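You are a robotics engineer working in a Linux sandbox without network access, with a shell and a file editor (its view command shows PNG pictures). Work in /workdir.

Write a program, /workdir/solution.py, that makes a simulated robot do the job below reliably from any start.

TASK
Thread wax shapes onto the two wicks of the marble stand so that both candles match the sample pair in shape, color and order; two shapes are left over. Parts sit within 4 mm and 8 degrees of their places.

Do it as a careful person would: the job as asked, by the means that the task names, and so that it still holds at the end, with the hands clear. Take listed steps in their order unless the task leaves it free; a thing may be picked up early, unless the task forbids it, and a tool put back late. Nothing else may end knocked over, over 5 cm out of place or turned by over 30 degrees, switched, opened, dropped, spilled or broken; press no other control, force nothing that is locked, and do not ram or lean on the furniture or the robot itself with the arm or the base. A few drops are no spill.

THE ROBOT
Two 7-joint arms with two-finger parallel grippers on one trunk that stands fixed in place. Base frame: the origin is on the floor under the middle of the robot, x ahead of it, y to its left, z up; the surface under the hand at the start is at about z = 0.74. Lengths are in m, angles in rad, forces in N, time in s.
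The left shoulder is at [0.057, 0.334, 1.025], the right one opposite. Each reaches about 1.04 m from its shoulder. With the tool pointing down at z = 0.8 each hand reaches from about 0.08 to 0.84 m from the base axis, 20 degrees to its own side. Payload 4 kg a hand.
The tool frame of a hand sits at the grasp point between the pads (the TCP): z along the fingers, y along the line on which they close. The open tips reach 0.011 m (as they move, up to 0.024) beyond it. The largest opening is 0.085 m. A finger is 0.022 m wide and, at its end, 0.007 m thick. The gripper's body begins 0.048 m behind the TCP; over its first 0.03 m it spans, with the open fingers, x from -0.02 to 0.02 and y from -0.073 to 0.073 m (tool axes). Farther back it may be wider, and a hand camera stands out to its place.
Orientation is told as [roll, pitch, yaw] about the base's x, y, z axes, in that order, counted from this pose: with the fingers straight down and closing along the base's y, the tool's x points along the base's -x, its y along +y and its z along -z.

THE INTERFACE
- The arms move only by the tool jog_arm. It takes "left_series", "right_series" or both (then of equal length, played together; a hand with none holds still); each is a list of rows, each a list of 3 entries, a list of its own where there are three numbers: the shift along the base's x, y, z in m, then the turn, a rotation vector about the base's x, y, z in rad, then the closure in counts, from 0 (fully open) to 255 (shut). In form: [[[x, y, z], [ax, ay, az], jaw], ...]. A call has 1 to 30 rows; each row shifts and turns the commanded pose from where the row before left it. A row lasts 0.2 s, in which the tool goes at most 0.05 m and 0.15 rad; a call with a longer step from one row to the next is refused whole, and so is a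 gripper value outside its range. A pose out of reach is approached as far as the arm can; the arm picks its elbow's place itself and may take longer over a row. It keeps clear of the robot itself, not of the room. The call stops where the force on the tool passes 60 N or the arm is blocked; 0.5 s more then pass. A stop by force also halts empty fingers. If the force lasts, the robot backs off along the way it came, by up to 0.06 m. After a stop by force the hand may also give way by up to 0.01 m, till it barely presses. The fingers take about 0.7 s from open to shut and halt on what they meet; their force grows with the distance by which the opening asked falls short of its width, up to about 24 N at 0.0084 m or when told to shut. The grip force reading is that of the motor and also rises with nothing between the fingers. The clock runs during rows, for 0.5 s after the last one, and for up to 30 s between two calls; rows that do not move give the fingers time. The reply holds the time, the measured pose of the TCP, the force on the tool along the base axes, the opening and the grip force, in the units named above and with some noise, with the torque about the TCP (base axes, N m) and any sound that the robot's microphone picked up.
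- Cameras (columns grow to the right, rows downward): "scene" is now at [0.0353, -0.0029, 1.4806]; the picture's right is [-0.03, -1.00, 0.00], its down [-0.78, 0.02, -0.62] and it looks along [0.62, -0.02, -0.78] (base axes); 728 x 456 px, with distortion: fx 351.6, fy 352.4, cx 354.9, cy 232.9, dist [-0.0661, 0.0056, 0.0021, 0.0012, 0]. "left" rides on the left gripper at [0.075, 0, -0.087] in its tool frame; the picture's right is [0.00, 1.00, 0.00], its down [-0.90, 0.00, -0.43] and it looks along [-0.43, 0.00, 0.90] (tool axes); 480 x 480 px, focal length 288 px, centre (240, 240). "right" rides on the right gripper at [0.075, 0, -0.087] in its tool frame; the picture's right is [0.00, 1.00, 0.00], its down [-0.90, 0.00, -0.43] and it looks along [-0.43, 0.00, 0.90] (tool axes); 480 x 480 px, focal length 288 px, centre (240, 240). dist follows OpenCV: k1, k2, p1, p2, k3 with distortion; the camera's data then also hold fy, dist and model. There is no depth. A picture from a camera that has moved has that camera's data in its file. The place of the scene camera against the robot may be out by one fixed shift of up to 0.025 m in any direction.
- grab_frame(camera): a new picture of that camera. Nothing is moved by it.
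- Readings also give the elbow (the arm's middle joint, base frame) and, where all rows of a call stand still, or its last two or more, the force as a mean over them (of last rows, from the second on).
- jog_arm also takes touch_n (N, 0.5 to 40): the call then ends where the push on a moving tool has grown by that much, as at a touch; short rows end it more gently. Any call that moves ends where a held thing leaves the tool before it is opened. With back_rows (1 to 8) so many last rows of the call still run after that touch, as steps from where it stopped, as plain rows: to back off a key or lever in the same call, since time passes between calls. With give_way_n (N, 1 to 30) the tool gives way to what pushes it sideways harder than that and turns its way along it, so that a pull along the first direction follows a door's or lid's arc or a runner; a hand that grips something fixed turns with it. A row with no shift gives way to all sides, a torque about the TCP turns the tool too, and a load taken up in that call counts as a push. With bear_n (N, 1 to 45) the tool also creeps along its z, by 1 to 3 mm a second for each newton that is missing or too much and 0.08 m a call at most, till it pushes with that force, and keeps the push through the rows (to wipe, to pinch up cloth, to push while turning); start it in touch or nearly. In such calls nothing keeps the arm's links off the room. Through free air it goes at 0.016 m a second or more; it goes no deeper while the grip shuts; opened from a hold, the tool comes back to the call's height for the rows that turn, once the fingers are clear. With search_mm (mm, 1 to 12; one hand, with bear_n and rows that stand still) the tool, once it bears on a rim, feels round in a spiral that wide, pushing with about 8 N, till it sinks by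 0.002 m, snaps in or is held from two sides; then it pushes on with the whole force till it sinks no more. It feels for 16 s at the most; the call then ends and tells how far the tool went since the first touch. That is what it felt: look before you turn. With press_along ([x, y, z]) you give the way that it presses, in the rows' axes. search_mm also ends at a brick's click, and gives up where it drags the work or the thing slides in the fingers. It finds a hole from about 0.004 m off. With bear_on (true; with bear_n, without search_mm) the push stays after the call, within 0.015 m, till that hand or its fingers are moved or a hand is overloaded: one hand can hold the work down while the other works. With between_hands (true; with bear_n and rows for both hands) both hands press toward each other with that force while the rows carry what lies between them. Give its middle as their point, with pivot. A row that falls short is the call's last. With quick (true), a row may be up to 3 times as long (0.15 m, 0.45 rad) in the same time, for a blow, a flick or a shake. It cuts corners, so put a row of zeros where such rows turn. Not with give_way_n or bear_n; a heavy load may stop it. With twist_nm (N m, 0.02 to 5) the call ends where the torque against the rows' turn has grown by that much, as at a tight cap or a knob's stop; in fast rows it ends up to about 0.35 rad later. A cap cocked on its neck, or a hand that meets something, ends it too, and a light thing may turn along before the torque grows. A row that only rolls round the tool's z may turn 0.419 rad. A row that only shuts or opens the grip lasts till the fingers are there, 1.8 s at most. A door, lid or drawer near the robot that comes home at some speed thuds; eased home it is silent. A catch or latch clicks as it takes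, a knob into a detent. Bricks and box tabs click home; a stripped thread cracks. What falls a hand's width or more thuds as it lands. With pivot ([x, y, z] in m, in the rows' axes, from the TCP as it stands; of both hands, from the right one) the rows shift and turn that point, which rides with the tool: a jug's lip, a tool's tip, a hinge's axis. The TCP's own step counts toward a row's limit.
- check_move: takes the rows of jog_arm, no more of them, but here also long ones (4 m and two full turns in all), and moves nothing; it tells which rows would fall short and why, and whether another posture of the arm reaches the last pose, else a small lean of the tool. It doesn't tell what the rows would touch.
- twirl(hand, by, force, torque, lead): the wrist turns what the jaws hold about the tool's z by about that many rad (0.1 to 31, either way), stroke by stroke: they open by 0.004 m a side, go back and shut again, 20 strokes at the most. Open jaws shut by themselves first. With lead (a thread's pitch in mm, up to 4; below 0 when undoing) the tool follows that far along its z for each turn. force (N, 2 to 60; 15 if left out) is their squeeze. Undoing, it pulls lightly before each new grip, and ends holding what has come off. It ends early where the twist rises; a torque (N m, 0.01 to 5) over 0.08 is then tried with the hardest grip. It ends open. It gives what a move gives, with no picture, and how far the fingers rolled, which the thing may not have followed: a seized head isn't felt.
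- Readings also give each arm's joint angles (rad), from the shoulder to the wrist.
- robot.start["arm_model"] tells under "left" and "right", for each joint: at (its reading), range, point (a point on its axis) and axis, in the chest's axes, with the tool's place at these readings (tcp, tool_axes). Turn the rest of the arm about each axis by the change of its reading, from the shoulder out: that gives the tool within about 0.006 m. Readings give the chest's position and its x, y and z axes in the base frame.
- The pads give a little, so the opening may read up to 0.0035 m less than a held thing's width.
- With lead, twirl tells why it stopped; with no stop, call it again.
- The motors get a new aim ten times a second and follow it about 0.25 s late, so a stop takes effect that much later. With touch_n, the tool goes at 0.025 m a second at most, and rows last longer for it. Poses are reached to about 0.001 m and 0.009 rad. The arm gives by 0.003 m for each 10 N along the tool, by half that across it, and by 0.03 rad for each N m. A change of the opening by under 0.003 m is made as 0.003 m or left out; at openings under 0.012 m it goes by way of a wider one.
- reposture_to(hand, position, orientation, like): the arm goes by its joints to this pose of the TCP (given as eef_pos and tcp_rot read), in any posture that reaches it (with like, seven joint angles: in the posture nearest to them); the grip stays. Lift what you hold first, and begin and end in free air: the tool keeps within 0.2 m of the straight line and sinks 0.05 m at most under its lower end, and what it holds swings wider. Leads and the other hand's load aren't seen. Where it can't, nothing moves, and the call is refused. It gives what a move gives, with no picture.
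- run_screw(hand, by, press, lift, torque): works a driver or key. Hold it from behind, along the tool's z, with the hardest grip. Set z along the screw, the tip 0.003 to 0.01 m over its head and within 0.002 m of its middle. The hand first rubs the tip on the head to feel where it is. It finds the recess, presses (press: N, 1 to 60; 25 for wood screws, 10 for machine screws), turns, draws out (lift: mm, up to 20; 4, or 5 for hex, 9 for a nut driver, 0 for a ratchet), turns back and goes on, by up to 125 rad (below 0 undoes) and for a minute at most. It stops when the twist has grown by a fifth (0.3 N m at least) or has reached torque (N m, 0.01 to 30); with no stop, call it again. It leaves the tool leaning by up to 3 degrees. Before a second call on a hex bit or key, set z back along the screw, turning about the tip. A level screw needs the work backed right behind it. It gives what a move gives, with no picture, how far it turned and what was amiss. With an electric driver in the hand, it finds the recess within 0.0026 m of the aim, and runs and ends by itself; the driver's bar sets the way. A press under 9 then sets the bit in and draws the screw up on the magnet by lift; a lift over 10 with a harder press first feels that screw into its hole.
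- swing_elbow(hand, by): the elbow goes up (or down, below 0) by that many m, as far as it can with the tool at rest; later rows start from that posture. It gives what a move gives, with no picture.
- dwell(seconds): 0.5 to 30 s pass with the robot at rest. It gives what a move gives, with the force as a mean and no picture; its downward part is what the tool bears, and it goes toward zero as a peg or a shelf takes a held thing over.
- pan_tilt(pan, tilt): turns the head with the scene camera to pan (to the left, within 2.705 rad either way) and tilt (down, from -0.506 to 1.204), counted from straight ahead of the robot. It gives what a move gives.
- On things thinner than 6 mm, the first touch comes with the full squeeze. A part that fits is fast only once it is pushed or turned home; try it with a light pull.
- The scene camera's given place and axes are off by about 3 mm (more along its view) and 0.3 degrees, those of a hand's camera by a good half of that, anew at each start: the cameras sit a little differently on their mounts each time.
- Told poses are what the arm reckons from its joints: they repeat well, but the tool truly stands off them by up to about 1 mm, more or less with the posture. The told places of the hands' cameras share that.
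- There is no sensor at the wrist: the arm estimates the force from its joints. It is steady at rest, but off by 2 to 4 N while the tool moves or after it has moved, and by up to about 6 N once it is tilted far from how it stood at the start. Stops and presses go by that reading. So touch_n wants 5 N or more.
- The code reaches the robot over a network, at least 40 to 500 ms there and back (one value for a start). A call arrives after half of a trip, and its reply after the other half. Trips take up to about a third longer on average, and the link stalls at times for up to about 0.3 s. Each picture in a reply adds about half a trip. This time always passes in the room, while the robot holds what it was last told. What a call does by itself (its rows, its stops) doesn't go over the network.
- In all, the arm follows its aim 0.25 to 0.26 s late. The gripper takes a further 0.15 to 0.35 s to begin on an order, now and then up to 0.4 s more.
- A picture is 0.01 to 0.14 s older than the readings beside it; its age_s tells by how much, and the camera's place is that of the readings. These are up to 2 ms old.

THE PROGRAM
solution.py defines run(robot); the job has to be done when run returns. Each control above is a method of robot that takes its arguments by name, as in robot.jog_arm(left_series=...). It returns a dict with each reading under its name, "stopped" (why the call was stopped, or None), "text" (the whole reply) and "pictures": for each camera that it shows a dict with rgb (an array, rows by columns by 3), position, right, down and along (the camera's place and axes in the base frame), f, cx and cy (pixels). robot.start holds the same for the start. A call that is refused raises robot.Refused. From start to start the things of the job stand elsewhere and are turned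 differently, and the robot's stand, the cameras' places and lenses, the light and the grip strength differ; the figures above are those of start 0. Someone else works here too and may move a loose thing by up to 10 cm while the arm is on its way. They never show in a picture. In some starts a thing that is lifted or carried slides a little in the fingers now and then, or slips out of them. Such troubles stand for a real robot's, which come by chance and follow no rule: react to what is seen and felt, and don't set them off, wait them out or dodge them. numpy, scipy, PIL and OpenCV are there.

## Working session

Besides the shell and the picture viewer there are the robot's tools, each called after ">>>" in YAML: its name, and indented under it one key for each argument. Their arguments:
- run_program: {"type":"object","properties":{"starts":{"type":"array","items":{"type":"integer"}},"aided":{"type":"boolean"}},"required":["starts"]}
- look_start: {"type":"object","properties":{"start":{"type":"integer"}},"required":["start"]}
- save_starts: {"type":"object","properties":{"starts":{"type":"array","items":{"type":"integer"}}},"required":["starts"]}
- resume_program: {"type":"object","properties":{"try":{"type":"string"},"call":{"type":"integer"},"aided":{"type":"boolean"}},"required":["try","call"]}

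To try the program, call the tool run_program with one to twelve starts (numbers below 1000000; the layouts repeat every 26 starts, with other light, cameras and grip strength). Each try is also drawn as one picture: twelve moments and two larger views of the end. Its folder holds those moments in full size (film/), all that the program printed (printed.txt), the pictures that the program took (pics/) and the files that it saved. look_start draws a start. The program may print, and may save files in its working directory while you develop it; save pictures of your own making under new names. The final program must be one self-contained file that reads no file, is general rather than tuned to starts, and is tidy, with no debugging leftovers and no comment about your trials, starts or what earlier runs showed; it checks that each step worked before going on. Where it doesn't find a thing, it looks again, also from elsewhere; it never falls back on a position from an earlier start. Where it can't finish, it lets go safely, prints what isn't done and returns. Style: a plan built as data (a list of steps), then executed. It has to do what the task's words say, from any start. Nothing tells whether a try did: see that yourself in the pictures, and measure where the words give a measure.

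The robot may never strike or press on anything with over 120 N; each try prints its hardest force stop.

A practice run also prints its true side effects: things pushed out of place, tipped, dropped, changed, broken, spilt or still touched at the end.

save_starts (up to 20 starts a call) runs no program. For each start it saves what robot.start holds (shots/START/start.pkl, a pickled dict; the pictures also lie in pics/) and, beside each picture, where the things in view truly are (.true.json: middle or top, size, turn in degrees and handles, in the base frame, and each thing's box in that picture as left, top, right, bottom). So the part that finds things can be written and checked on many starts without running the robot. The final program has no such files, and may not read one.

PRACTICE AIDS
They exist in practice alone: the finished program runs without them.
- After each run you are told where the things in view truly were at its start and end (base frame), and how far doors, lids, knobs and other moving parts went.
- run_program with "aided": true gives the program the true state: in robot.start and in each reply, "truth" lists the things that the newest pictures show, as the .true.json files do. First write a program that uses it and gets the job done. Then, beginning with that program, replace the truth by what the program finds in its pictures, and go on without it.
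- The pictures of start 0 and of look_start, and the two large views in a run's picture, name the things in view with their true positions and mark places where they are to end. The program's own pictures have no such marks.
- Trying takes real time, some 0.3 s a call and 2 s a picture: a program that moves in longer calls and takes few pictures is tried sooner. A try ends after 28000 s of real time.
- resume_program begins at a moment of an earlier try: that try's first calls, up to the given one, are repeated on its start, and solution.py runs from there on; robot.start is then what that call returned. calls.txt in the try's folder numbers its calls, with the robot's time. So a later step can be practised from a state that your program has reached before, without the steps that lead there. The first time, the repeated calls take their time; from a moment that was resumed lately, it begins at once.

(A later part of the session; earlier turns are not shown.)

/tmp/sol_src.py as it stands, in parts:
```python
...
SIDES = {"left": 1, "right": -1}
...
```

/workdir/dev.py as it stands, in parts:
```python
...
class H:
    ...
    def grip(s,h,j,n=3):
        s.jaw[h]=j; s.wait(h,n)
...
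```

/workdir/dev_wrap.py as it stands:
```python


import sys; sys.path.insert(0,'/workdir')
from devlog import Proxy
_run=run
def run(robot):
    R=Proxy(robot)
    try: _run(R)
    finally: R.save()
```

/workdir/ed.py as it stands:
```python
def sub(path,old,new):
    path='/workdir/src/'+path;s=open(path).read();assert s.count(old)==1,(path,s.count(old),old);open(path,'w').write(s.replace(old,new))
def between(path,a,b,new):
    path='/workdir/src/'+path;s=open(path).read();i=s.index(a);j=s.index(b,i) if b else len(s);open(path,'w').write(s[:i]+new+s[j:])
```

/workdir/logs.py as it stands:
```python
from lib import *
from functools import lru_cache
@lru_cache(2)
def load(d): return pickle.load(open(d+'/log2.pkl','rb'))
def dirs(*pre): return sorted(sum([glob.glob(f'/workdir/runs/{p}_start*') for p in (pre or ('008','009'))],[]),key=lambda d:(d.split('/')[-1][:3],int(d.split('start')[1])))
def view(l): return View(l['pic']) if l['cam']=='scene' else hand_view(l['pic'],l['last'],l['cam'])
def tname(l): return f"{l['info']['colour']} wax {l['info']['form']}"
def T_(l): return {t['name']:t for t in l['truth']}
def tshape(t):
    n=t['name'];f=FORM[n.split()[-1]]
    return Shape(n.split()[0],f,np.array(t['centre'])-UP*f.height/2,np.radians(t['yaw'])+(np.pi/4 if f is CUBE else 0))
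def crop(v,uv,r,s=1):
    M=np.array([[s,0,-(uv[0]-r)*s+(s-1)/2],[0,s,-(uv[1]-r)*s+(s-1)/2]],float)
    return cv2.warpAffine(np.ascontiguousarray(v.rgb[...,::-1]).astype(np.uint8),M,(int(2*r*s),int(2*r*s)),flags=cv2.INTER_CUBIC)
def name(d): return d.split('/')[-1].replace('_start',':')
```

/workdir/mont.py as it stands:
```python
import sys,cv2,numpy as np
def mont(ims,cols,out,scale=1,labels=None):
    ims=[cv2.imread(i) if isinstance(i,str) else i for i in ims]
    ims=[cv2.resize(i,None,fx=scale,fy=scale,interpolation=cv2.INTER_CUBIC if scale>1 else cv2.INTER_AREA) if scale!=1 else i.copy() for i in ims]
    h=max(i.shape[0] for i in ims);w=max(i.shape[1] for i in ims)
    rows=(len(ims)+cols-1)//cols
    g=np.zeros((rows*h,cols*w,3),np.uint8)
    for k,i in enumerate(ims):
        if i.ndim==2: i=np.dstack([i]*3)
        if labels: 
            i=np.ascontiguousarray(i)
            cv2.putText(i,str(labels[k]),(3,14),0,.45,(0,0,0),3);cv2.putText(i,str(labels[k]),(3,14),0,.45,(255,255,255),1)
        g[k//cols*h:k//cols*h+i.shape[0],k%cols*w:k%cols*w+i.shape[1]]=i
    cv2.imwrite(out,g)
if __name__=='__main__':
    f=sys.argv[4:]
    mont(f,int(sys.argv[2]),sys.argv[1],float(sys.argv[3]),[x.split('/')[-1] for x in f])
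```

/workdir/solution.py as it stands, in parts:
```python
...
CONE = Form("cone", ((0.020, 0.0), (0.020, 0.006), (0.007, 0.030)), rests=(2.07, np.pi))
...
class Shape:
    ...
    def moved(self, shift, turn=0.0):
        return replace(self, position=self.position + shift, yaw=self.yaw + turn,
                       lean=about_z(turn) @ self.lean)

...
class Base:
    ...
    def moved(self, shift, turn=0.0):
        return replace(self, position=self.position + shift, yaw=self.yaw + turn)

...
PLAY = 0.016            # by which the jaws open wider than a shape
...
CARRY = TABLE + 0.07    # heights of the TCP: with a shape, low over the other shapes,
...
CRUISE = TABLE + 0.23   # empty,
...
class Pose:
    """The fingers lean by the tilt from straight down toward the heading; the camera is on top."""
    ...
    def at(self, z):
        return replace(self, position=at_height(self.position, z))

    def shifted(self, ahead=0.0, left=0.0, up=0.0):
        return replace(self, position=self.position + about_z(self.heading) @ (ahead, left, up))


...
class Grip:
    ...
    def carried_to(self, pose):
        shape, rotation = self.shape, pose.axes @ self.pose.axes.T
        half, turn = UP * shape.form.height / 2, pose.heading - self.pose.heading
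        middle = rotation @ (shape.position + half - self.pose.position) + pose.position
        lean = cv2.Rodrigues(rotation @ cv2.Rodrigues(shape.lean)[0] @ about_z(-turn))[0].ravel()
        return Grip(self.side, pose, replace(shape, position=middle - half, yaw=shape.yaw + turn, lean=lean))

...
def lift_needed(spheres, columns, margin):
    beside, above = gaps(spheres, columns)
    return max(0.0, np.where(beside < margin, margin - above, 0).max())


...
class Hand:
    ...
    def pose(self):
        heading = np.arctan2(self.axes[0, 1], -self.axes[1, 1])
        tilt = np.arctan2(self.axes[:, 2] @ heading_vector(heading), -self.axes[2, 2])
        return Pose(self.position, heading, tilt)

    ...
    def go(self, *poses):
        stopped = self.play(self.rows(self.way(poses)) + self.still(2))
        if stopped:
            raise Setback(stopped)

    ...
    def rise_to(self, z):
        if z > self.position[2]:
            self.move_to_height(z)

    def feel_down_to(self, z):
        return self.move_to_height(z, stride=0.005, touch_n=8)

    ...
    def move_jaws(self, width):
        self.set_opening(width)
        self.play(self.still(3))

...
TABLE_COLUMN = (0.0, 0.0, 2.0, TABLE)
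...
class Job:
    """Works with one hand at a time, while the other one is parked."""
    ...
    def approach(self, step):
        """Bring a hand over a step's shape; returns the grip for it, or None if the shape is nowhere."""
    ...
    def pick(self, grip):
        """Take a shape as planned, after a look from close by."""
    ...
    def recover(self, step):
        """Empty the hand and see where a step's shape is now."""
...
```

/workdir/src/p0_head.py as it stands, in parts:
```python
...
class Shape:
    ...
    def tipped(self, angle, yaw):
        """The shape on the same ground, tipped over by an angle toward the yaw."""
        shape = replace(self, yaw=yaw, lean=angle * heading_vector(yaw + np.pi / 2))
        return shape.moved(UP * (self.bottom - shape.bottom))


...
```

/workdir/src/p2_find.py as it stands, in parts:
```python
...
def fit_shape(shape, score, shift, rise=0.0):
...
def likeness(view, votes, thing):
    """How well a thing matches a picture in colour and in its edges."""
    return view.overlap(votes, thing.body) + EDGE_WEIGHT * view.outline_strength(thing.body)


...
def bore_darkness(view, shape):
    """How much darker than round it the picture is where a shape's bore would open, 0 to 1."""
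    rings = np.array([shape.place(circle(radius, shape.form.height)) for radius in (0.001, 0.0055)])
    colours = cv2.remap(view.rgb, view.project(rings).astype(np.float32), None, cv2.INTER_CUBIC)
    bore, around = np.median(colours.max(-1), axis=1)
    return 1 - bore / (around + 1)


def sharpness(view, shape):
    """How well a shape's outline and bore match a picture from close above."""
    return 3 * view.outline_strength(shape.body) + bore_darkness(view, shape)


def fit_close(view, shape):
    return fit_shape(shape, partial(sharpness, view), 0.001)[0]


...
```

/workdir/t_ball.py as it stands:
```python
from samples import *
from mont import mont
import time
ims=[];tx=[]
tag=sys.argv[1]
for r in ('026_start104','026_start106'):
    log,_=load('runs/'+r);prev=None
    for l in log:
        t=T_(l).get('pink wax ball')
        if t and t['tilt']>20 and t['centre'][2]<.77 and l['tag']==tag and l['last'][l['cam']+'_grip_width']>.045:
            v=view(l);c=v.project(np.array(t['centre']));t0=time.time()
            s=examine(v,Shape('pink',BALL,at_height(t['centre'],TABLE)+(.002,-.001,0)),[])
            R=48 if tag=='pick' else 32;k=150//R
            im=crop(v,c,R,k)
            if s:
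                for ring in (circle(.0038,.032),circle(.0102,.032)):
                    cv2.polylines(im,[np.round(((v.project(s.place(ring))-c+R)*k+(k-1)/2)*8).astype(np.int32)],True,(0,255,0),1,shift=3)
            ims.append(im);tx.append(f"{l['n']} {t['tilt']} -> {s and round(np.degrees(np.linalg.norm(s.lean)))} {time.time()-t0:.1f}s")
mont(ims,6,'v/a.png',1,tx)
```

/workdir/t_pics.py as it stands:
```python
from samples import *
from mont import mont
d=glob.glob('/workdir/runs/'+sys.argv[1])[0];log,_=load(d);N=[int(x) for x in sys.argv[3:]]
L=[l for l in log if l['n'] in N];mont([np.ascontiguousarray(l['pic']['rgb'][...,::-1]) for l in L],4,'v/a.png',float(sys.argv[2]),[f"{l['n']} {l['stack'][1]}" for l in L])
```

View /workdir/v/a.png

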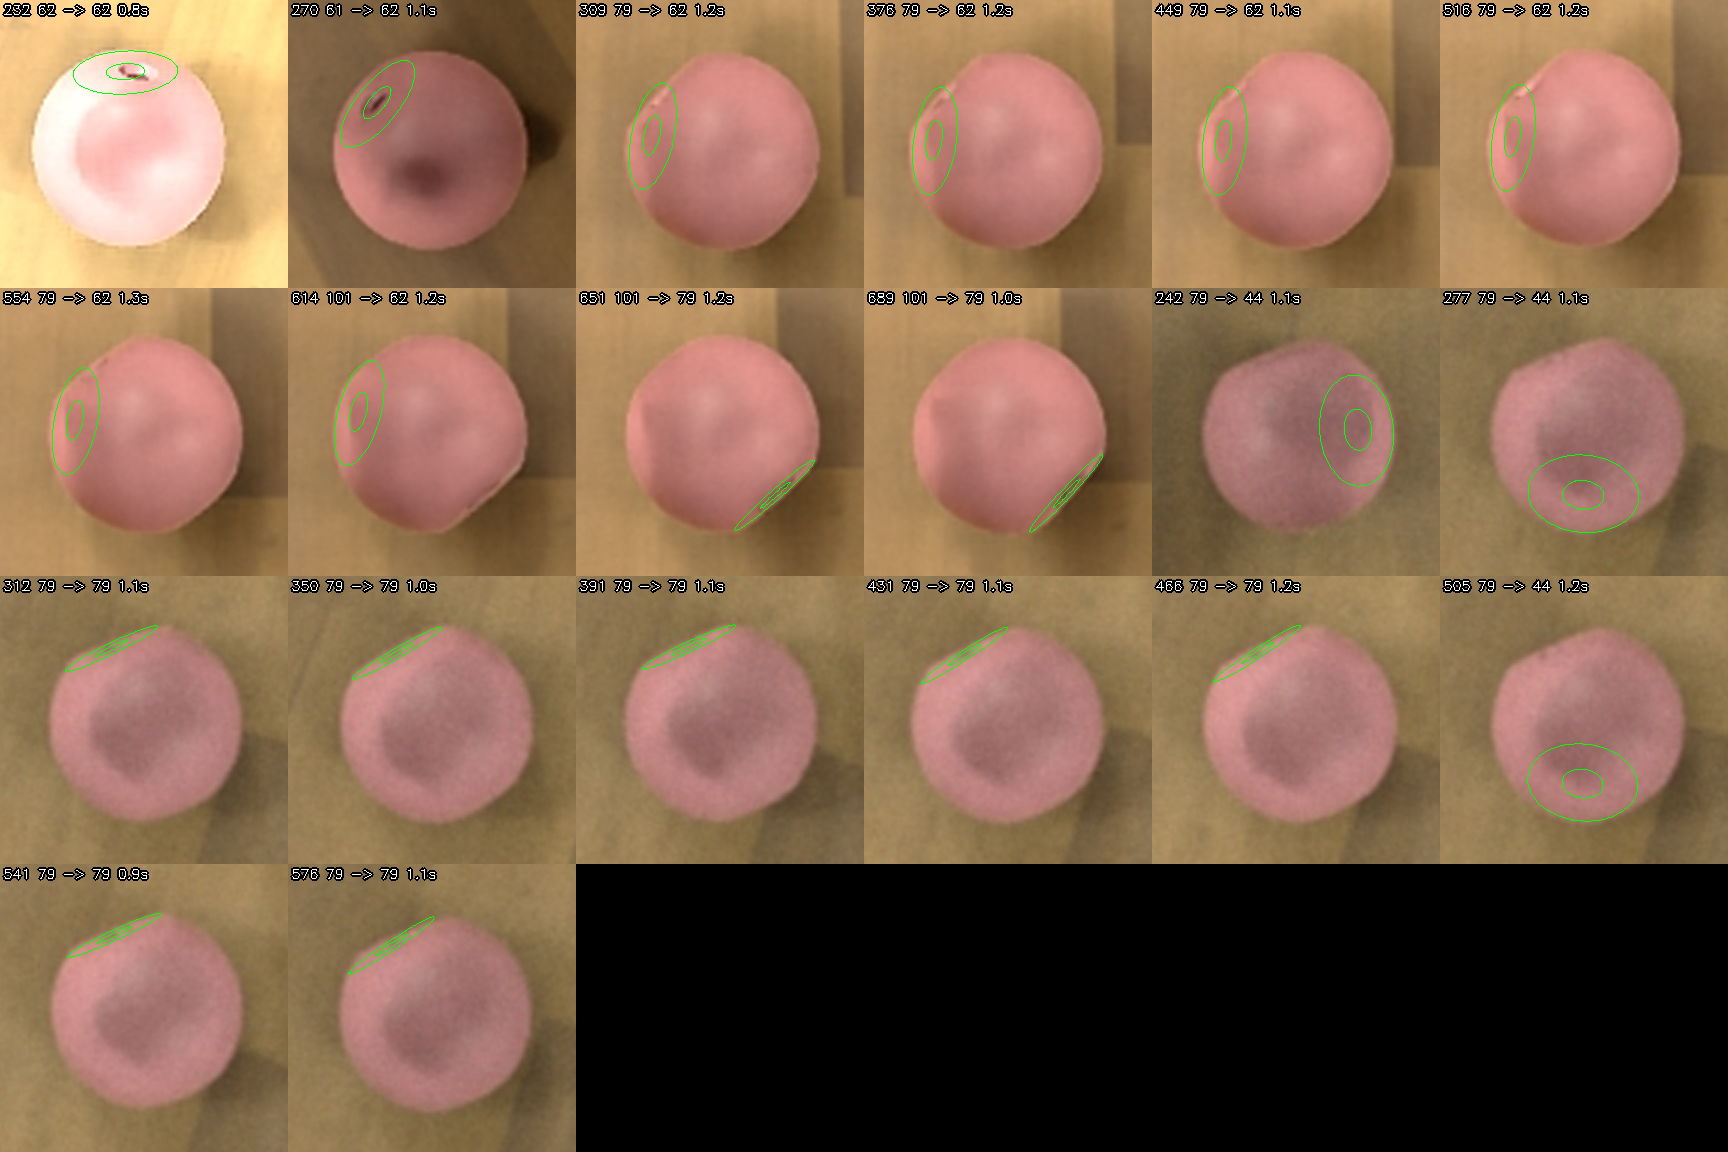

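```bash
cd /workdir && python - <<'E'
from ed import *
between('p2_find.py','''
    def score(other):
        return likeness(view, votes, other) + 0.3 * bore_darkness(view, other)''','''def fit_threaded''','''    tipped = [fit_close(view, fit_shape(upright.tipped(angle, yaw), partial(likeness, view, votes), 0.003)[0])
              for angle in shape.form.rests for yaw in np.radians(np.arange(0, 360, 20))]
    best = max([upright] + tipped, key=lambda other: likeness(view, votes, other) + 0.3 * sharpness(view, other))
    return best if likeness(view, votes, best) > 0.65 else None


''')
E
OMP_NUM_THREADS=1 python t_ball.py pick; cp v/a.png v/b.png;OMP_NUM_THREADS=1 python t_ball.py approach; python mont.py v/c.png 1 0.7 v/b.png v/a.png
```

```text
(no output)
```

View /workdir/v/c.png

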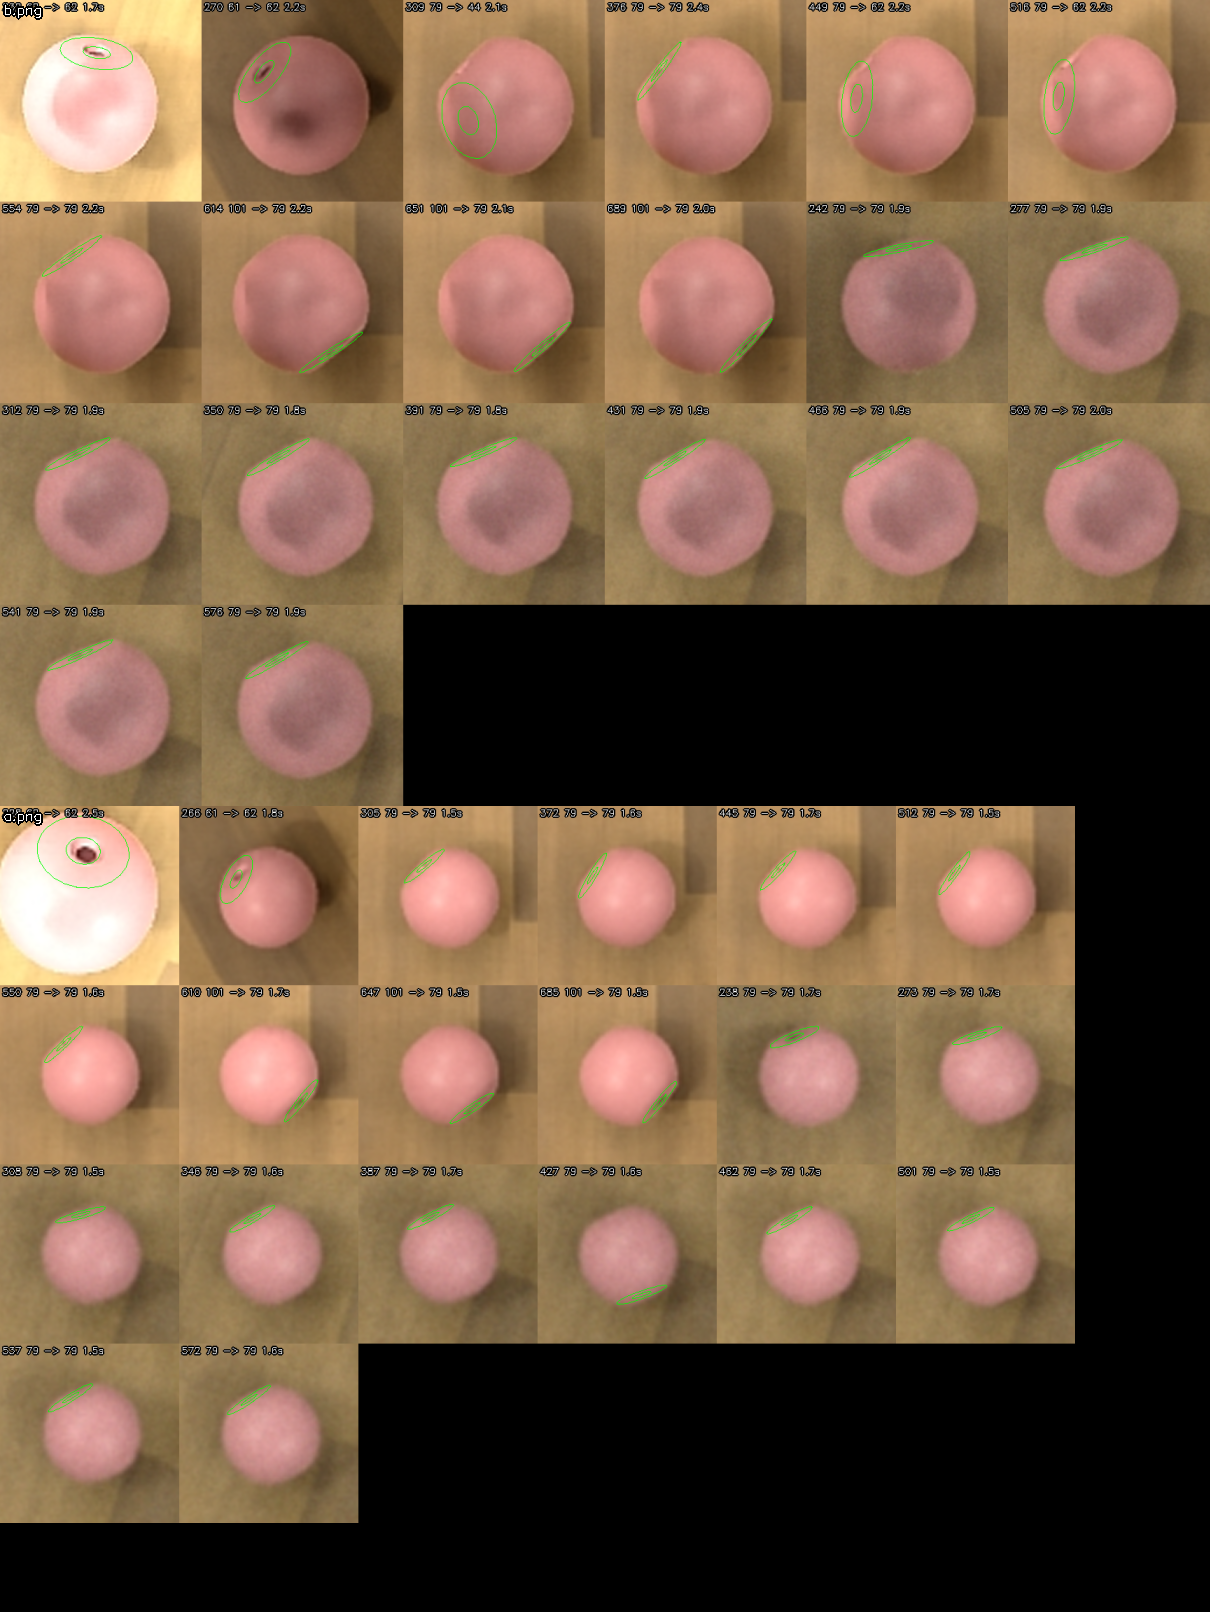

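```bash
cd /workdir && cat t_e2e.py t_held.py; cat src/p*.py sab_lay.py dev_wrap.py > solution.py; ls runs | cut -c1-3 | uniq -c
```

```text
from samples import *
from multiprocessing import Pool
def mk(l,g):
    H=Hand.__new__(Hand);H.side=l['cam'];H.note(l['last']);err=l['info']['err'] if l['info'] else np.zeros(3)
    return View({**l['pic'],'rgb':np.clip(l['pic']['rgb']*g,0,255).round(),'position':l['pic']['position']-H.axes@err},hand_covers(H.pose,H.opening))
def one(a):
    d,g=a;log,_=load(d);T={};bad=[];n=0
    for l in log[:12][::-1]: T.update(T_(l))
    G=lambda l:1 if name(d)=='024:104' or name(d).endswith(':52') and l['cam']=='right' else g
    V=[mk(l,G(l)) for l in log if l['tag']=='survey'][:4];bases=[]
    for size,nm in((SLAB,'marble candle stand'),(BLOCK,'sample candle pair')):
        B=find_bases(V,size);tb=[tbase(T_(l)[nm]) for l in log if nm in T_(l)]
        k=[i for i,b in enumerate(B) if not tb or distance(b.position,tb[0].position)<.03]
        if k[:1]!=[0]: bad.append(f'{nm[:4]} rank{k}')
        bases+=[B[i] for i in k[:1]]
    F={s.kind:(s,sc) for s,sc in find_shapes(V,KIT,bases,lambda s:1)}
    for k in KIT:
        t=T.get(f'{k[0]} wax {k[1].name}')
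        if t and(k not in F or distance(tshape(t).position,F[k][0].position)>.015): bad.append(f'survey {k[0]} {k[1].name}'+(f' ghost{F[k][1]:.2f}' if k in F else ''))
    for l in log:
        T.update(T_(l));i=l['info'];tag=l['stack'][1]
        if not i or tag not in('approach','pick','inspect','find_threaded') or tname(l) not in T: continue
        st=Base(SLAB,np.array(i['stand'][:3]),i['stand'][3],tuple(q[:c] for q,c in zip(SEQ,i['count'])));s=tshape(T[tname(l)]);v=mk(l,G(l));bs=[st]+bases[1:]
        if has_left(v,st): bad.append(f"{l['n']} left")
        if tag in('approach','pick'):
            if distance(s.position,np.array(l['last'][l['cam']+'_eef_pos']))>.03 or l['last'][l['cam']+'_grasp_force']>5: continue
            n+=1;s.position[2]=TABLE
            if tag=='approach':
                kinds=[k for k in KIT if k not in[p[:2] for q in st.stacks for p in q]]
                f=[x for x,_ in find_shapes([v],kinds,bs,lambda s:1) if x.kind==s.kind and distance(x.position,s.position)<.01]
                s0=f[0] if f else s.moved(np.array([.002,-.002,0]))
            else: s0=s.moved(np.array([.001,-.001,0]))
            e=examine(v,s0,bs)
            if not e or e.lying or distance(e.position,s.position)>.004 or s.form.sides and abs(wrap(e.yaw-s.yaw,s.form.period))>.1: bad.append(f"{l['n']} exam {s} {e and ('lying' if e.lying else 'off')}")
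        elif min(distance(s.position,st.foot(w)) for w in(0,1))<.005:
            n+=1;s.position[:2]=st.foot(i['wick'])[:2]
            if not fit_threaded(v,s): bad.append(f"{l['n']} threaded {s}")
            for ww,cc in((i['wick'],[q[:2] for q in SEQ[i['wick']]].index(s.kind)+1),(1-i['wick'],i['count'][1-i['wick']])):
                if cc<len(SEQ[ww]) and name(d)!='024:105' and fit_threaded(v,replace(st,stacks=SEQ).shapes(ww)[cc]): bad.append(f"{l['n']} FALSE {SEQ[ww][cc][0]}")
    return f'{name(d)} g{g} n{n} '+'; '.join(bad)
if __name__=='__main__':
    with Pool(2) as p: print('\n'.join(p.map(one,[(d,g) for g in eval(sys.argv[1]) for d in dirs(*sys.argv[2:]) if g==1 or name(d)!='024:104'],1)))
from samples import *
from multiprocessing import Pool
np.set_printoptions(precision=1,suppress=True)
def one(d):
    log,_=load(d);T={};out=[];g=None
    for l in log:
        T.update(T_(l));tag=l['stack'][1]
        if not l['info'] or tag not in('pick','line_up'): continue
        H=Hand.__new__(Hand);H.side=l['cam'];H.note(l['last']);i=l['info']
        v=View({**l['pic'],'position':l['pic']['position']-H.axes@i['err']},hand_covers(H.pose,H.opening));t=T[tname(l)]
        if tag=='pick':
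            s=tshape(t);s.position[2]=TABLE
            if H.holding: g=Grip(H.side,H.pose,fit_close(v,s))
            continue
        nom=g.carried_to(H.pose).shape;s,sc=fit_held(v,nom,H.pose)
        out.append((name(d),l['n'],tname(l),t['tilt'],np.degrees(s.lean@H.pose.axes[:,1]),sc,bore_strength(v,s),(np.array(t['centre'])-s.position-UP*s.form.height/2)*1e3,(s.position-nom.position)[2]*1e3))
    return out
if __name__=='__main__':
    with Pool(2) as p: R=sum(p.map(one,dirs(*sys.argv[1:])),[])
    ok=[r for r in R if r[3]<3]
    print(len(ok),'upright: lean',np.percentile([abs(r[4]) for r in ok],[50,90,100]),'score',np.percentile([r[5] for r in ok],[0,10,50]).round(2).tolist(),'bore',np.percentile([r[6] for r in ok],[0,10,50]).round(2).tolist())
    for r in R:
        if r[3]>=3 or abs(r[4])>7: print(*r[:4],'%.1f sc %.2f bore %.2f'%r[4:7],r[7],'%.1f'%r[8])
      1 002
      1 004
      1 005
      1 006
     12 007
      2 008
     12 009
     12 010
      2 011
      4 012
      4 013
      4 014
      1 015
      1 016
      1 017
      1 018
      1 019
      1 020
      1 021
      1 022
      1 023
      2 024
      2 025
      2 026
```

>>> run_program:
  starts: [104,106]
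  aided: true

```text
start 104: the program ran to its end; ended at 1045 s after 591 calls; force stops 0; side effects: none; picture: runs/027_start104/film.png
truly, at the start (base frame, m): marble candle stand middle [0.634, 0.123, 0.819], turned -61.0 degrees; teal wax drum middle [0.672, -0.341, 0.75], turned -27.0 degrees; white wax disc middle [0.771, 0.177, 0.747], turned 179.0 degrees; pink wax ball middle [0.747, -0.05, 0.756], turned 2.0 degrees; yellow wax hexagon middle [0.765, -0.245, 0.748], turned 175.0 degrees; purple wax disc middle [0.528, -0.381, 0.747], turned -20.0 degrees; red wax cone middle [0.469, 0.014, 0.755], turned -78.0 degrees; blue wax hexagon middle [0.588, -0.1, 0.748], turned 143.0 degrees; orange wax cube middle [0.662, 0.347, 0.753], turned -21.0 degrees; green wax ball middle [0.748, 0.398, 0.756], turned -165.0 degrees; white wax cone middle [0.5, 0.186, 0.755], turned 33.0 degrees; red wax drum middle [0.521, 0.273, 0.75], turned -29.0 degrees; yellow wax ball middle [0.616, -0.188, 0.756], turned -64.0 degrees; carousel leaflet middle [0.84, 0.571, 0.873], turned 180.0 degrees
truly, at the end (base frame, m): marble candle stand middle [0.634, 0.123, 0.819], turned -61.0 degrees; teal wax drum middle [0.611, 0.163, 0.772], turned 7.0 degrees; white wax disc middle [0.612, 0.162, 0.788], turned 179.0 degrees; pink wax ball middle [0.612, 0.162, 0.811], turned 57.0 degrees; yellow wax hexagon middle [0.612, 0.162, 0.835], turned 180.0 degrees; purple wax disc middle [0.612, 0.162, 0.849], turned 51.0 degrees; red wax cone middle [0.611, 0.163, 0.871], turned -86.0 degrees; blue wax hexagon middle [0.656, 0.085, 0.77], turned 179.0 degrees; orange wax cube middle [0.656, 0.083, 0.791], turned 28.0 degrees; green wax ball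 middle [0.655, 0.084, 0.82], turned 101.0 degrees; white wax cone middle [0.655, 0.083, 0.851], turned 78.0 degrees; carousel leaflet middle [0.84, 0.571, 0.873], turned 180.0 degrees; fall candle middle [0.857, -0.59, 0.824], turned -85.0 degrees; red wax drum middle [0.521, 0.273, 0.75], turned -29.0 degrees
laid orange cube on the short wick [([0.65, 0.342, 0.756], 90)]
orange cube on the short wick: trying again (it has to be put down and taken anew)
laid pink ball on the tall wick [([0.733, -0.063, 0.758], 79)]
pink ball on the tall wick: trying again (it has to be put down and taken anew)
pink ball on the tall wick: trying again (it has slid in the fingers)
laid green ball on the short wick [([0.732, 0.401, 0.759], 79)]
green ball on the short wick: trying again (it has to be put down and taken anew)
sabotage failed the fingers didn't get it
purple disc on the tall wick: trying again (stopped in row 17 (right hand): the held thing left the tool; the commanded pose is now the measured one)
sabotage failed the fingers didn't get it
Both candles match the sample pair.

start 106: the program ran to its end; ended at 963 s after 536 calls; force stops 0; side effects: none; picture: runs/027_start106/film.png
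truly, at the start (base frame, m): marble candle stand middle [0.582, 0.031, 0.819], turned -1.0 degrees; teal wax drum middle [0.75, -0.042, 0.75], turned -103.0 degrees; white wax disc middle [0.648, 0.168, 0.747], turned 93.0 degrees; pink wax ball middle [0.626, -0.336, 0.756], turned -117.0 degrees; yellow wax hexagon middle [0.526, -0.213, 0.748], turned -153.0 degrees; purple wax disc middle [0.494, -0.118, 0.747], turned 29.0 degrees; red wax cone middle [0.746, -0.2, 0.755], turned -49.0 degrees; blue wax hexagon middle [0.553, 0.35, 0.748], turned -3.0 degrees; orange wax cube middle [0.725, 0.252, 0.753], turned 97.0 degrees; green wax ball middle [0.779, 0.184, 0.756], turned -7.0 degrees; white wax cone middle [0.495, 0.165, 0.755], turned -36.0 degrees; yellow wax ball middle [0.616, -0.188, 0.756], turned -64.0 degrees; red wax drum middle [0.521, 0.273, 0.75], turned -29.0 degrees; pillar mold leaflet middle [0.911, -0.19, 0.873], turned 90.0 degrees
truly, at the end (base frame, m): marble candle stand middle [0.582, 0.031, 0.819], turned -1.0 degrees; teal wax drum middle [0.537, 0.031, 0.772], turned -83.0 degrees; white wax disc middle [0.537, 0.031, 0.788], turned 72.0 degrees; pink wax ball middle [0.536, 0.032, 0.811], turned -112.0 degrees; yellow wax hexagon middle [0.537, 0.032, 0.835], turned -179.0 degrees; purple wax disc middle [0.536, 0.032, 0.849], turned 49.0 degrees; red wax cone middle [0.536, 0.032, 0.871], turned -19.0 degrees; blue wax hexagon middle [0.626, 0.03, 0.77], turned -61.0 degrees; orange wax cube middle [0.626, 0.029, 0.791], turned 87.0 degrees; green wax ball middle [0.627, 0.03, 0.82], turned -72.0 degrees; white wax cone middle [0.627, 0.03, 0.851], turned -68.0 degrees; carousel leaflet middle [0.84, 0.571, 0.873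], turned 180.0 degrees; fall candle middle [0.857, -0.59, 0.824], turned -85.0 degrees; red wax drum middle [0.521, 0.273, 0.75], turned -29.0 degrees
laid orange cube on the short wick [([0.714, 0.26, 0.756], 90)]
orange cube on the short wick: trying again (it has to be put down and taken anew)
laid pink ball on the tall wick [([0.606, -0.326, 0.759], 79)]
pink ball on the tall wick: trying again (it has to be put down and taken anew)
laid green ball on the short wick [([0.763, 0.18, 0.759], 79)]
green ball on the short wick: trying again (it has to be put down and taken anew)
sabotage failed the fingers didn't get it
sabotage failed the fingers didn't get it
Both candles match the sample pair.
```

```bash
cd /workdir && cat > sab_cone.py <<'E'

# development only: lay cones over, and shift the believed place of the stand
_do=Job.do;_seen=[];_carry=Job.carry;_line=Job.line_up;_once=set()
def shift(self,why,d,t):
    if why not in _once:
        _once.add(why);self.scene.stand=self.scene.stand.moved(np.array([*d,0]),t);print('belief shifted',why)
def carry(self,step):
    _carry(self,step)
    if len(_seen)==4: shift(self,'after carry',(-.03,.07),-.3)
def line_up(self,step):
    if len(_seen)==6: shift(self,'before line_up',(.04,.02),.1)
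    return _line(self,step)
def do(self,step):
    if step not in _seen:
        _seen.append(step)
        if len(_seen)==3: shift(self,'before approach',(.05,-.07),.4)
        if step.form is CONE:
          try:
            g=self.approach(step);self.pick(g);hand=self.hand
            down=self.grip.carried_to(Pose(g.pose.position,g.pose.heading,g.pose.tilt-np.radians(78)))
            down=down.carried_to(down.pose.shifted(up=lift_needed(down.spheres,[TABLE_COLUMN],0.002)))
            hand.go(down.pose.at(CARRY));hand.feel_down_to(down.pose.position[2]);hand.move_jaws(hand.opening+PLAY);hand.rise_to(CRUISE)
            hand.go(g.pose.at(CRUISE))
            t=[t for t in self.hand.robot.grab_frame(camera=hand.side)['truth'] if t['name']==f'{step.colour} wax {step.form.name}']
            print('laid',step,[(x['centre'],x['tilt']) for x in t])
          except Setback as e:
            print('sabotage failed',e);self.recover(step)
    _do(self,step)
Job.do=do;Job.carry=carry;Job.line_up=line_up
E
cat src/p*.py sab_cone.py dev_wrap.py > solution.py
(OMP_NUM_THREADS=1 python t_held.py 013 014 015; OMP_NUM_THREADS=1 timeout 520 python t_e2e.py "(1,1.55)" 013 014 015 024 ) 2>&1 | tail -40
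```

```text
Traceback (most recent call last):
  File "/workdir/t_held.py", line 19, in <module>
    with Pool(2) as p: R=sum(p.map(one,dirs(*sys.argv[1:])),[])
                             ~~~~~^^^^^^^^^^^^^^^^^^^^^^^^^
FileNotFoundError: [Errno 2] No such file or directory: '/workdir/runs/014_start100/log2.pkl'
multiprocessing.pool.RemoteTraceback: 
"""
Traceback (most recent call last):
  File "/workdir/t_e2e.py", line 7, in one
    d,g=a;log,_=load(d);T={};bad=[];n=0
                ~~~~^^^
  File "/workdir/logs.py", line 4, in load
    def load(d): return pickle.load(open(d+'/log2.pkl','rb'))
                                    ~~~~^^^^^^^^^^^^^^^^^^^^
FileNotFoundError: [Errno 2] No such file or directory: '/workdir/runs/014_start100/log2.pkl'
"""

The above exception was the direct cause of the following exception:

Traceback (most recent call last):
  File "/workdir/t_e2e.py", line 42, in <module>
    with Pool(2) as p: print('\n'.join(p.map(one,[(d,g) for g in eval(sys.argv[1]) for d in dirs(*sys.argv[2:]) if g==1 or name(d)!='024:104'],1)))
                                       ~~~~~^^^^^^^^^^^^^^^^^^^^^^^^^^^^^^^^^^^^^^^^^^^^^^^^^^^^^^^^^^^^^^^^^^^^^^^^^^^^^^^^^^^^^^^^^^^^^^^^^^^^^
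FileNotFoundError: [Errno 2] No such file or directory: '/workdir/runs/014_start100/log2.pkl'
```

>>> run_program:
  starts: [105,106]
  aided: true

```text
start 105: the program ran to its end; ended at 244 s after 133 calls; force stops 0; side effects: none; picture: runs/028_start105/film.png
truly, at the start (base frame, m): marble candle stand middle [0.659, -0.048, 0.819], turned -45.0 degrees; teal wax drum middle [0.603, 0.128, 0.75], turned 74.0 degrees; white wax disc middle [0.752, 0.244, 0.747], turned 147.0 degrees; pink wax ball middle [0.751, -0.357, 0.756], turned -159.0 degrees; yellow wax hexagon middle [0.469, -0.351, 0.748], turned -32.0 degrees; purple wax disc middle [0.609, -0.269, 0.747], turned -135.0 degrees; red wax cone middle [0.493, -0.204, 0.755], turned -124.0 degrees; blue wax hexagon middle [0.61, 0.207, 0.748], turned 62.0 degrees; orange wax cube middle [0.81, 0.349, 0.753], turned -144.0 degrees; green wax ball middle [0.572, 0.353, 0.756], turned 32.0 degrees; white wax cone middle [0.468, 0.154, 0.755], turned 115.0 degrees; red wax drum middle [0.521, 0.273, 0.75], turned -29.0 degrees; yellow wax ball middle [0.616, -0.188, 0.756], turned -64.0 degrees
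truly, at the end (base frame, m): marble candle stand middle [0.653, -0.037, 0.819], turned -52.0 degrees; teal wax drum middle [0.626, -0.001, 0.772], turned 58.0 degrees; white wax disc middle [0.752, 0.244, 0.747], turned 147.0 degrees; pink wax ball middle [0.751, -0.357, 0.756], turned -159.0 degrees; yellow wax hexagon middle [0.469, -0.351, 0.748], turned -32.0 degrees; purple wax disc middle [0.609, -0.269, 0.747], turned -135.0 degrees; red wax cone middle [0.493, -0.204, 0.755], turned -124.0 degrees; blue wax hexagon middle [0.682, -0.072, 0.77], turned 68.0 degrees; orange wax cube middle [0.698, 0.021, 0.756], turned -64.0 degrees; green wax ball middle [0.572, 0.353, 0.756], turned 32.0 degrees; white wax cone middle [0.468, 0.154, 0.755], turned 115.0 degrees; carousel leaflet middle [0.84, 0.571, 0.873], turned 180.0 degrees; fall candle middle [0.857, -0.59, 0.824], turned -85.0 degrees; red wax drum middle [0.521, 0.273, 0.75], turned -29.0 degrees
belief shifted before approach
Stopped: the stand can't be made out any more.
Not done: orange cube on the short wick, white disc on the tall wick, pink ball on the tall wick, green ball on the short wick, yellow hexagon on the tall wick, white cone on the short wick, purple disc on the tall wick, red cone on the tall wick.

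start 106: the program ran to its end; ended at 754 s after 431 calls; force stops 0; side effects: none; picture: runs/028_start106/film.png
truly, at the start (base frame, m): marble candle stand middle [0.582, 0.031, 0.819], turned -1.0 degrees; teal wax drum middle [0.75, -0.042, 0.75], turned -103.0 degrees; white wax disc middle [0.648, 0.168, 0.747], turned 93.0 degrees; pink wax ball middle [0.626, -0.336, 0.756], turned -117.0 degrees; yellow wax hexagon middle [0.526, -0.213, 0.748], turned -153.0 degrees; purple wax disc middle [0.494, -0.118, 0.747], turned 29.0 degrees; red wax cone middle [0.746, -0.2, 0.755], turned -49.0 degrees; blue wax hexagon middle [0.553, 0.35, 0.748], turned -3.0 degrees; orange wax cube middle [0.725, 0.252, 0.753], turned 97.0 degrees; green wax ball middle [0.779, 0.184, 0.756], turned -7.0 degrees; white wax cone middle [0.495, 0.165, 0.755], turned -36.0 degrees; yellow wax ball middle [0.616, -0.188, 0.756], turned -64.0 degrees; red wax drum middle [0.521, 0.273, 0.75], turned -29.0 degrees; pillar mold leaflet middle [0.911, -0.19, 0.873], turned 90.0 degrees
truly, at the end (base frame, m): marble candle stand middle [0.582, 0.031, 0.819], turned -1.0 degrees; teal wax drum middle [0.536, 0.032, 0.772], turned -83.0 degrees; white wax disc middle [0.536, 0.032, 0.788], turned 72.0 degrees; pink wax ball middle [0.538, 0.032, 0.811], turned -79.0 degrees; yellow wax hexagon middle [0.537, 0.031, 0.835], turned 180.0 degrees; purple wax disc middle [0.536, 0.032, 0.849], turned 49.0 degrees; red wax cone middle [0.537, 0.032, 0.871], turned -17.0 degrees; blue wax hexagon middle [0.626, 0.03, 0.77], turned -62.0 degrees; orange wax cube middle [0.628, 0.03, 0.791], turned 178.0 degrees; green wax ball middle [0.626, 0.031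, 0.82], turned -67.0 degrees; white wax cone middle [0.627, 0.03, 0.851], turned -80.0 degrees; carousel leaflet middle [0.84, 0.571, 0.873], turned 180.0 degrees; fall candle middle [0.857, -0.59, 0.824], turned -85.0 degrees; red wax drum middle [0.521, 0.273, 0.75], turned -29.0 degrees
belief shifted before approach
belief shifted after carry
belief shifted before line_up
laid white cone on the short wick [([0.468, 0.138, 0.755], 0)]
laid red cone on the tall wick [([0.718, -0.206, 0.755], 0)]
Both candles match the sample pair.
```

```bash
cd /workdir && python - <<'E'
from samples import *
log,calls=load('runs/028_start105')
for l in log:
    if l['n']>85:
        T=T_(l);s=T.get('marble candle stand');c=T.get('orange wax cube')
        print(l['n'],l['stack'][1:4],l['cam'],np.round(l['last'][l['cam']+'_eef_pos'],3),s and (s['centre'],s['yaw']),c and (c['centre'],c['tilt']),np.round(l['info']['stand'],3))
for c in calls:
    if c[0]>95 and c[1]=='jog_arm': print(c[0],c[2][1:5],c[3].split('\n')[0][:70],[x.split(': ')[1] for x in c[3].split('\n') for s in SIDES if c[4] and s+'_series' in c[4] and x.startswith((s+'_eef',s+'_force',s+'_grip_w'))])
E
python t_pics.py 028_start105 0.7 $(seq 92 133)
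```

```text
88 ['line_up', 'line_up', 'thread'] left [ 0.622 -0.013  0.938] ([0.659, -0.048, 0.819], -45.0) None [ 0.657 -0.048  0.74   2.356]
94 ['find_threaded', 'inspect', 'do'] left [0.523 0.045 0.97 ] ([0.659, -0.048, 0.819], -45.0) None [ 0.657 -0.048  0.74   2.356]
97 ['approach', 'fetch', 'do'] left [0.812 0.347 0.97 ] ([0.659, -0.048, 0.819], -45.0) ([0.81, 0.349, 0.753], 0) [ 0.707 -0.118  0.74   2.756]
101 ['pick', 'fetch', 'do'] left [0.814 0.348 0.822] ([0.659, -0.048, 0.819], -45.0) ([0.81, 0.349, 0.753], 0) [ 0.707 -0.118  0.74   2.756]
105 ['pick', 'fetch', 'do'] left [0.814 0.348 0.767] ([0.659, -0.048, 0.819], -45.0) ([0.81, 0.349, 0.753], 0) [ 0.707 -0.118  0.74   2.756]
110 ['sight_wick', 'thread', 'fetch'] left [ 0.77  -0.044  1.057] ([0.659, -0.048, 0.819], -45.0) ([0.768, -0.04, 1.043], 0) [ 0.707 -0.118  0.74   2.756]
112 ['view_stand', 'find_stand_anew', 'thread'] left [ 0.739 -0.001  1.   ] ([0.659, -0.048, 0.819], -45.0) ([0.739, 0.002, 0.985], 7) [ 0.707 -0.118  0.74   2.756]
114 ['view_stand', 'find_stand_anew', 'thread'] left [ 0.64  -0.017  0.97 ] ([0.659, -0.048, 0.819], -45.0) ([0.64, -0.014, 0.956], 7) [ 0.707 -0.118  0.74   2.756]
116 ['view_stand', 'find_stand_anew', 'thread'] left [0.703 0.002 0.971] ([0.659, -0.048, 0.819], -45.0) ([0.702, 0.005, 0.956], 7) [ 0.707 -0.118  0.74   2.756]
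118 ['view_stand', 'find_stand_anew', 'thread'] left [ 0.613 -0.042  0.969] ([0.659, -0.048, 0.819], -45.0) ([0.612, -0.039, 0.954], 7) [ 0.707 -0.118  0.74   2.756]
120 ['view_stand', 'find_stand_anew', 'thread'] left [ 0.739 -0.021  1.049] ([0.659, -0.048, 0.819], -45.0) ([0.739, -0.019, 1.035], 7) [ 0.707 -0.118  0.74   2.756]
122 ['view_stand', 'find_stand_anew', 'thread'] left [ 0.672 -0.002  0.97 ] ([0.659, -0.048, 0.819], -45.0) ([0.673, 0.0, 0.956], 7) [ 0.707 -0.118  0.74   2.756]
124 ['view_stand', 'find_stand_anew', 'thread'] left [ 0.739 -0.001  0.97 ] ([0.659, -0.048, 0.819], -45.0) ([0.739, 0.002, 0.956], 7) [ 0.707 -0.118  0.74   2.756]
126 ['view_stand', 'find_stand_anew', 'thread'] left [ 0.64  -0.018  0.97 ] ([0.659, -0.048, 0.819], -45.0) ([0.64, -0.014, 0.955], 7) [ 0.707 -0.118  0.74   2.756]
96 ['go', 'travel', 'approach', 'fetch'] time: 184.2 ['[0.8115, 0.3472, 0.9696]', '[1.1, -1.8, 0.6]', '0.0848']
99 ['go', 'travel', 'pick', 'fetch'] time: 186.1 ['[0.8138, 0.3474, 0.9695]', '[1.0, -3.2, -0.5]', '0.0848']
100 ['go', 'pick', 'fetch', 'do'] time: 188.3 ['[0.814, 0.3481, 0.822]', '[1.2, -1.3, 0.2]', '0.048']
102 ['go', 'align', 'pick', 'fetch'] time: 189.8 ['[0.8146, 0.3478, 0.8113]', '[0.9, -2.4, 0.1]', '0.048']
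103 ['move_to_height', 'feel_down_to', 'close_on', 'pick'] time: 192.2 ['[0.8147, 0.348, 0.7655]', '[1.7, -2.6, 0.4]', '0.048']
104 ['move_jaws', 'close_on', 'pick', 'fetch'] time: 193.8 ['[0.8145, 0.348, 0.7667]', '[1.0, -2.4, 0.8]', '0.032']
106 ['go', 'pick', 'fetch', 'do'] time: 195.3 ['[0.8146, 0.3484, 0.8098]', '[1.4, -2.0, -0.4]', '0.032']
107 ['go', 'travel', 'carry', 'carry'] time: 201.4 ['[0.7671, -0.0181, 1.0556]', '[-0.4, -2.9, -0.6]', '0.032']
108 ['go', 'travel', 'carry', 'carry'] time: 203.6 ['[0.7672, -0.0171, 1.0573]', '[-1.8, -3.7, -0.3]', '0.032']
109 ['go', 'travel', 'sight_wick', 'thread'] time: 205.8 ['[0.7704, -0.0444, 1.0568]', '[-0.6, -2.8, -0.6]', '0.032']
111 ['go', 'travel', 'view_stand', 'find_stand_anew'] time: 208.2 ['[0.7388, -0.0013, 0.9997]', '[-1.0, -2.0, -0.8]', '0.032']
113 ['go', 'travel', 'view_stand', 'find_stand_anew'] time: 210.6 ['[0.6403, -0.0173, 0.9701]', '[-1.1, -2.2, -0.2]', '0.032']
115 ['go', 'travel', 'view_stand', 'find_stand_anew'] time: 213.0 ['[0.7033, 0.0024, 0.9708]', '[-0.6, -3.4, -0.2]', '0.032']
117 ['go', 'travel', 'view_stand', 'find_stand_anew'] time: 215.4 ['[0.6132, -0.0419, 0.9687]', '[0.1, -2.8, 0.5]', '0.032']
119 ['go', 'travel', 'view_stand', 'find_stand_anew'] time: 218.8 ['[0.7389, -0.0214, 1.049]', '[-2.1, -2.9, 0.2]', '0.032']
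121 ['go', 'travel', 'view_stand', 'find_stand_anew'] time: 221.3 ['[0.6725, -0.0025, 0.9703]', '[-0.6, -3.3, 1.2]', '0.032']
123 ['go', 'travel', 'view_stand', 'find_stand_anew'] time: 223.9 ['[0.7391, -0.0012, 0.9704]', '[-2.5, -1.7, -0.8]', '0.032']
125 ['go', 'travel', 'view_stand', 'find_stand_anew'] time: 226.2 ['[0.6403, -0.0175, 0.9698]', '[0.4, -2.1, -1.9]', '0.032']
127 ['go', 'travel', 'set_down', 'free_hand'] time: 230.6 ['[0.625, 0.0143, 0.8129]', '[0.9, -8.6, 1.9]', '0.0325']
128 ['move_to_height', 'feel_down_to', 'set_down', 'free_hand'] time: 231.9 ['[0.6251, 0.0148, 0.8067]', '[0.9, -2.5, -0.2]', '0.0325']
129 ['move_jaws', 'set_down', 'free_hand', 'withdraw'] time: 233.5 ['[0.6251, 0.0148, 0.8068]', '[1.0, -1.6, -0.1]', '0.0485']
130 ['move_to_height', 'rise_to', 'set_down', 'free_hand'] time: 235.4 ['[0.6257, 0.0162, 0.8589]', '[0.6, -1.7, -0.9]', '0.0485']
131 ['move_to_height', 'rise_to', 'free_hand', 'withdraw'] time: 237.0 ['[0.6249, 0.0151, 0.97]', '[1.4, -2.6, -0.7]', '0.0485']
132 ['move_to_height', 'rise_to', 'park', 'withdraw'] time: 239.5 ['[0.6248, 0.0149, 1.1098]', '[1.2, -3.7, 0.4]', '0.0485']
```

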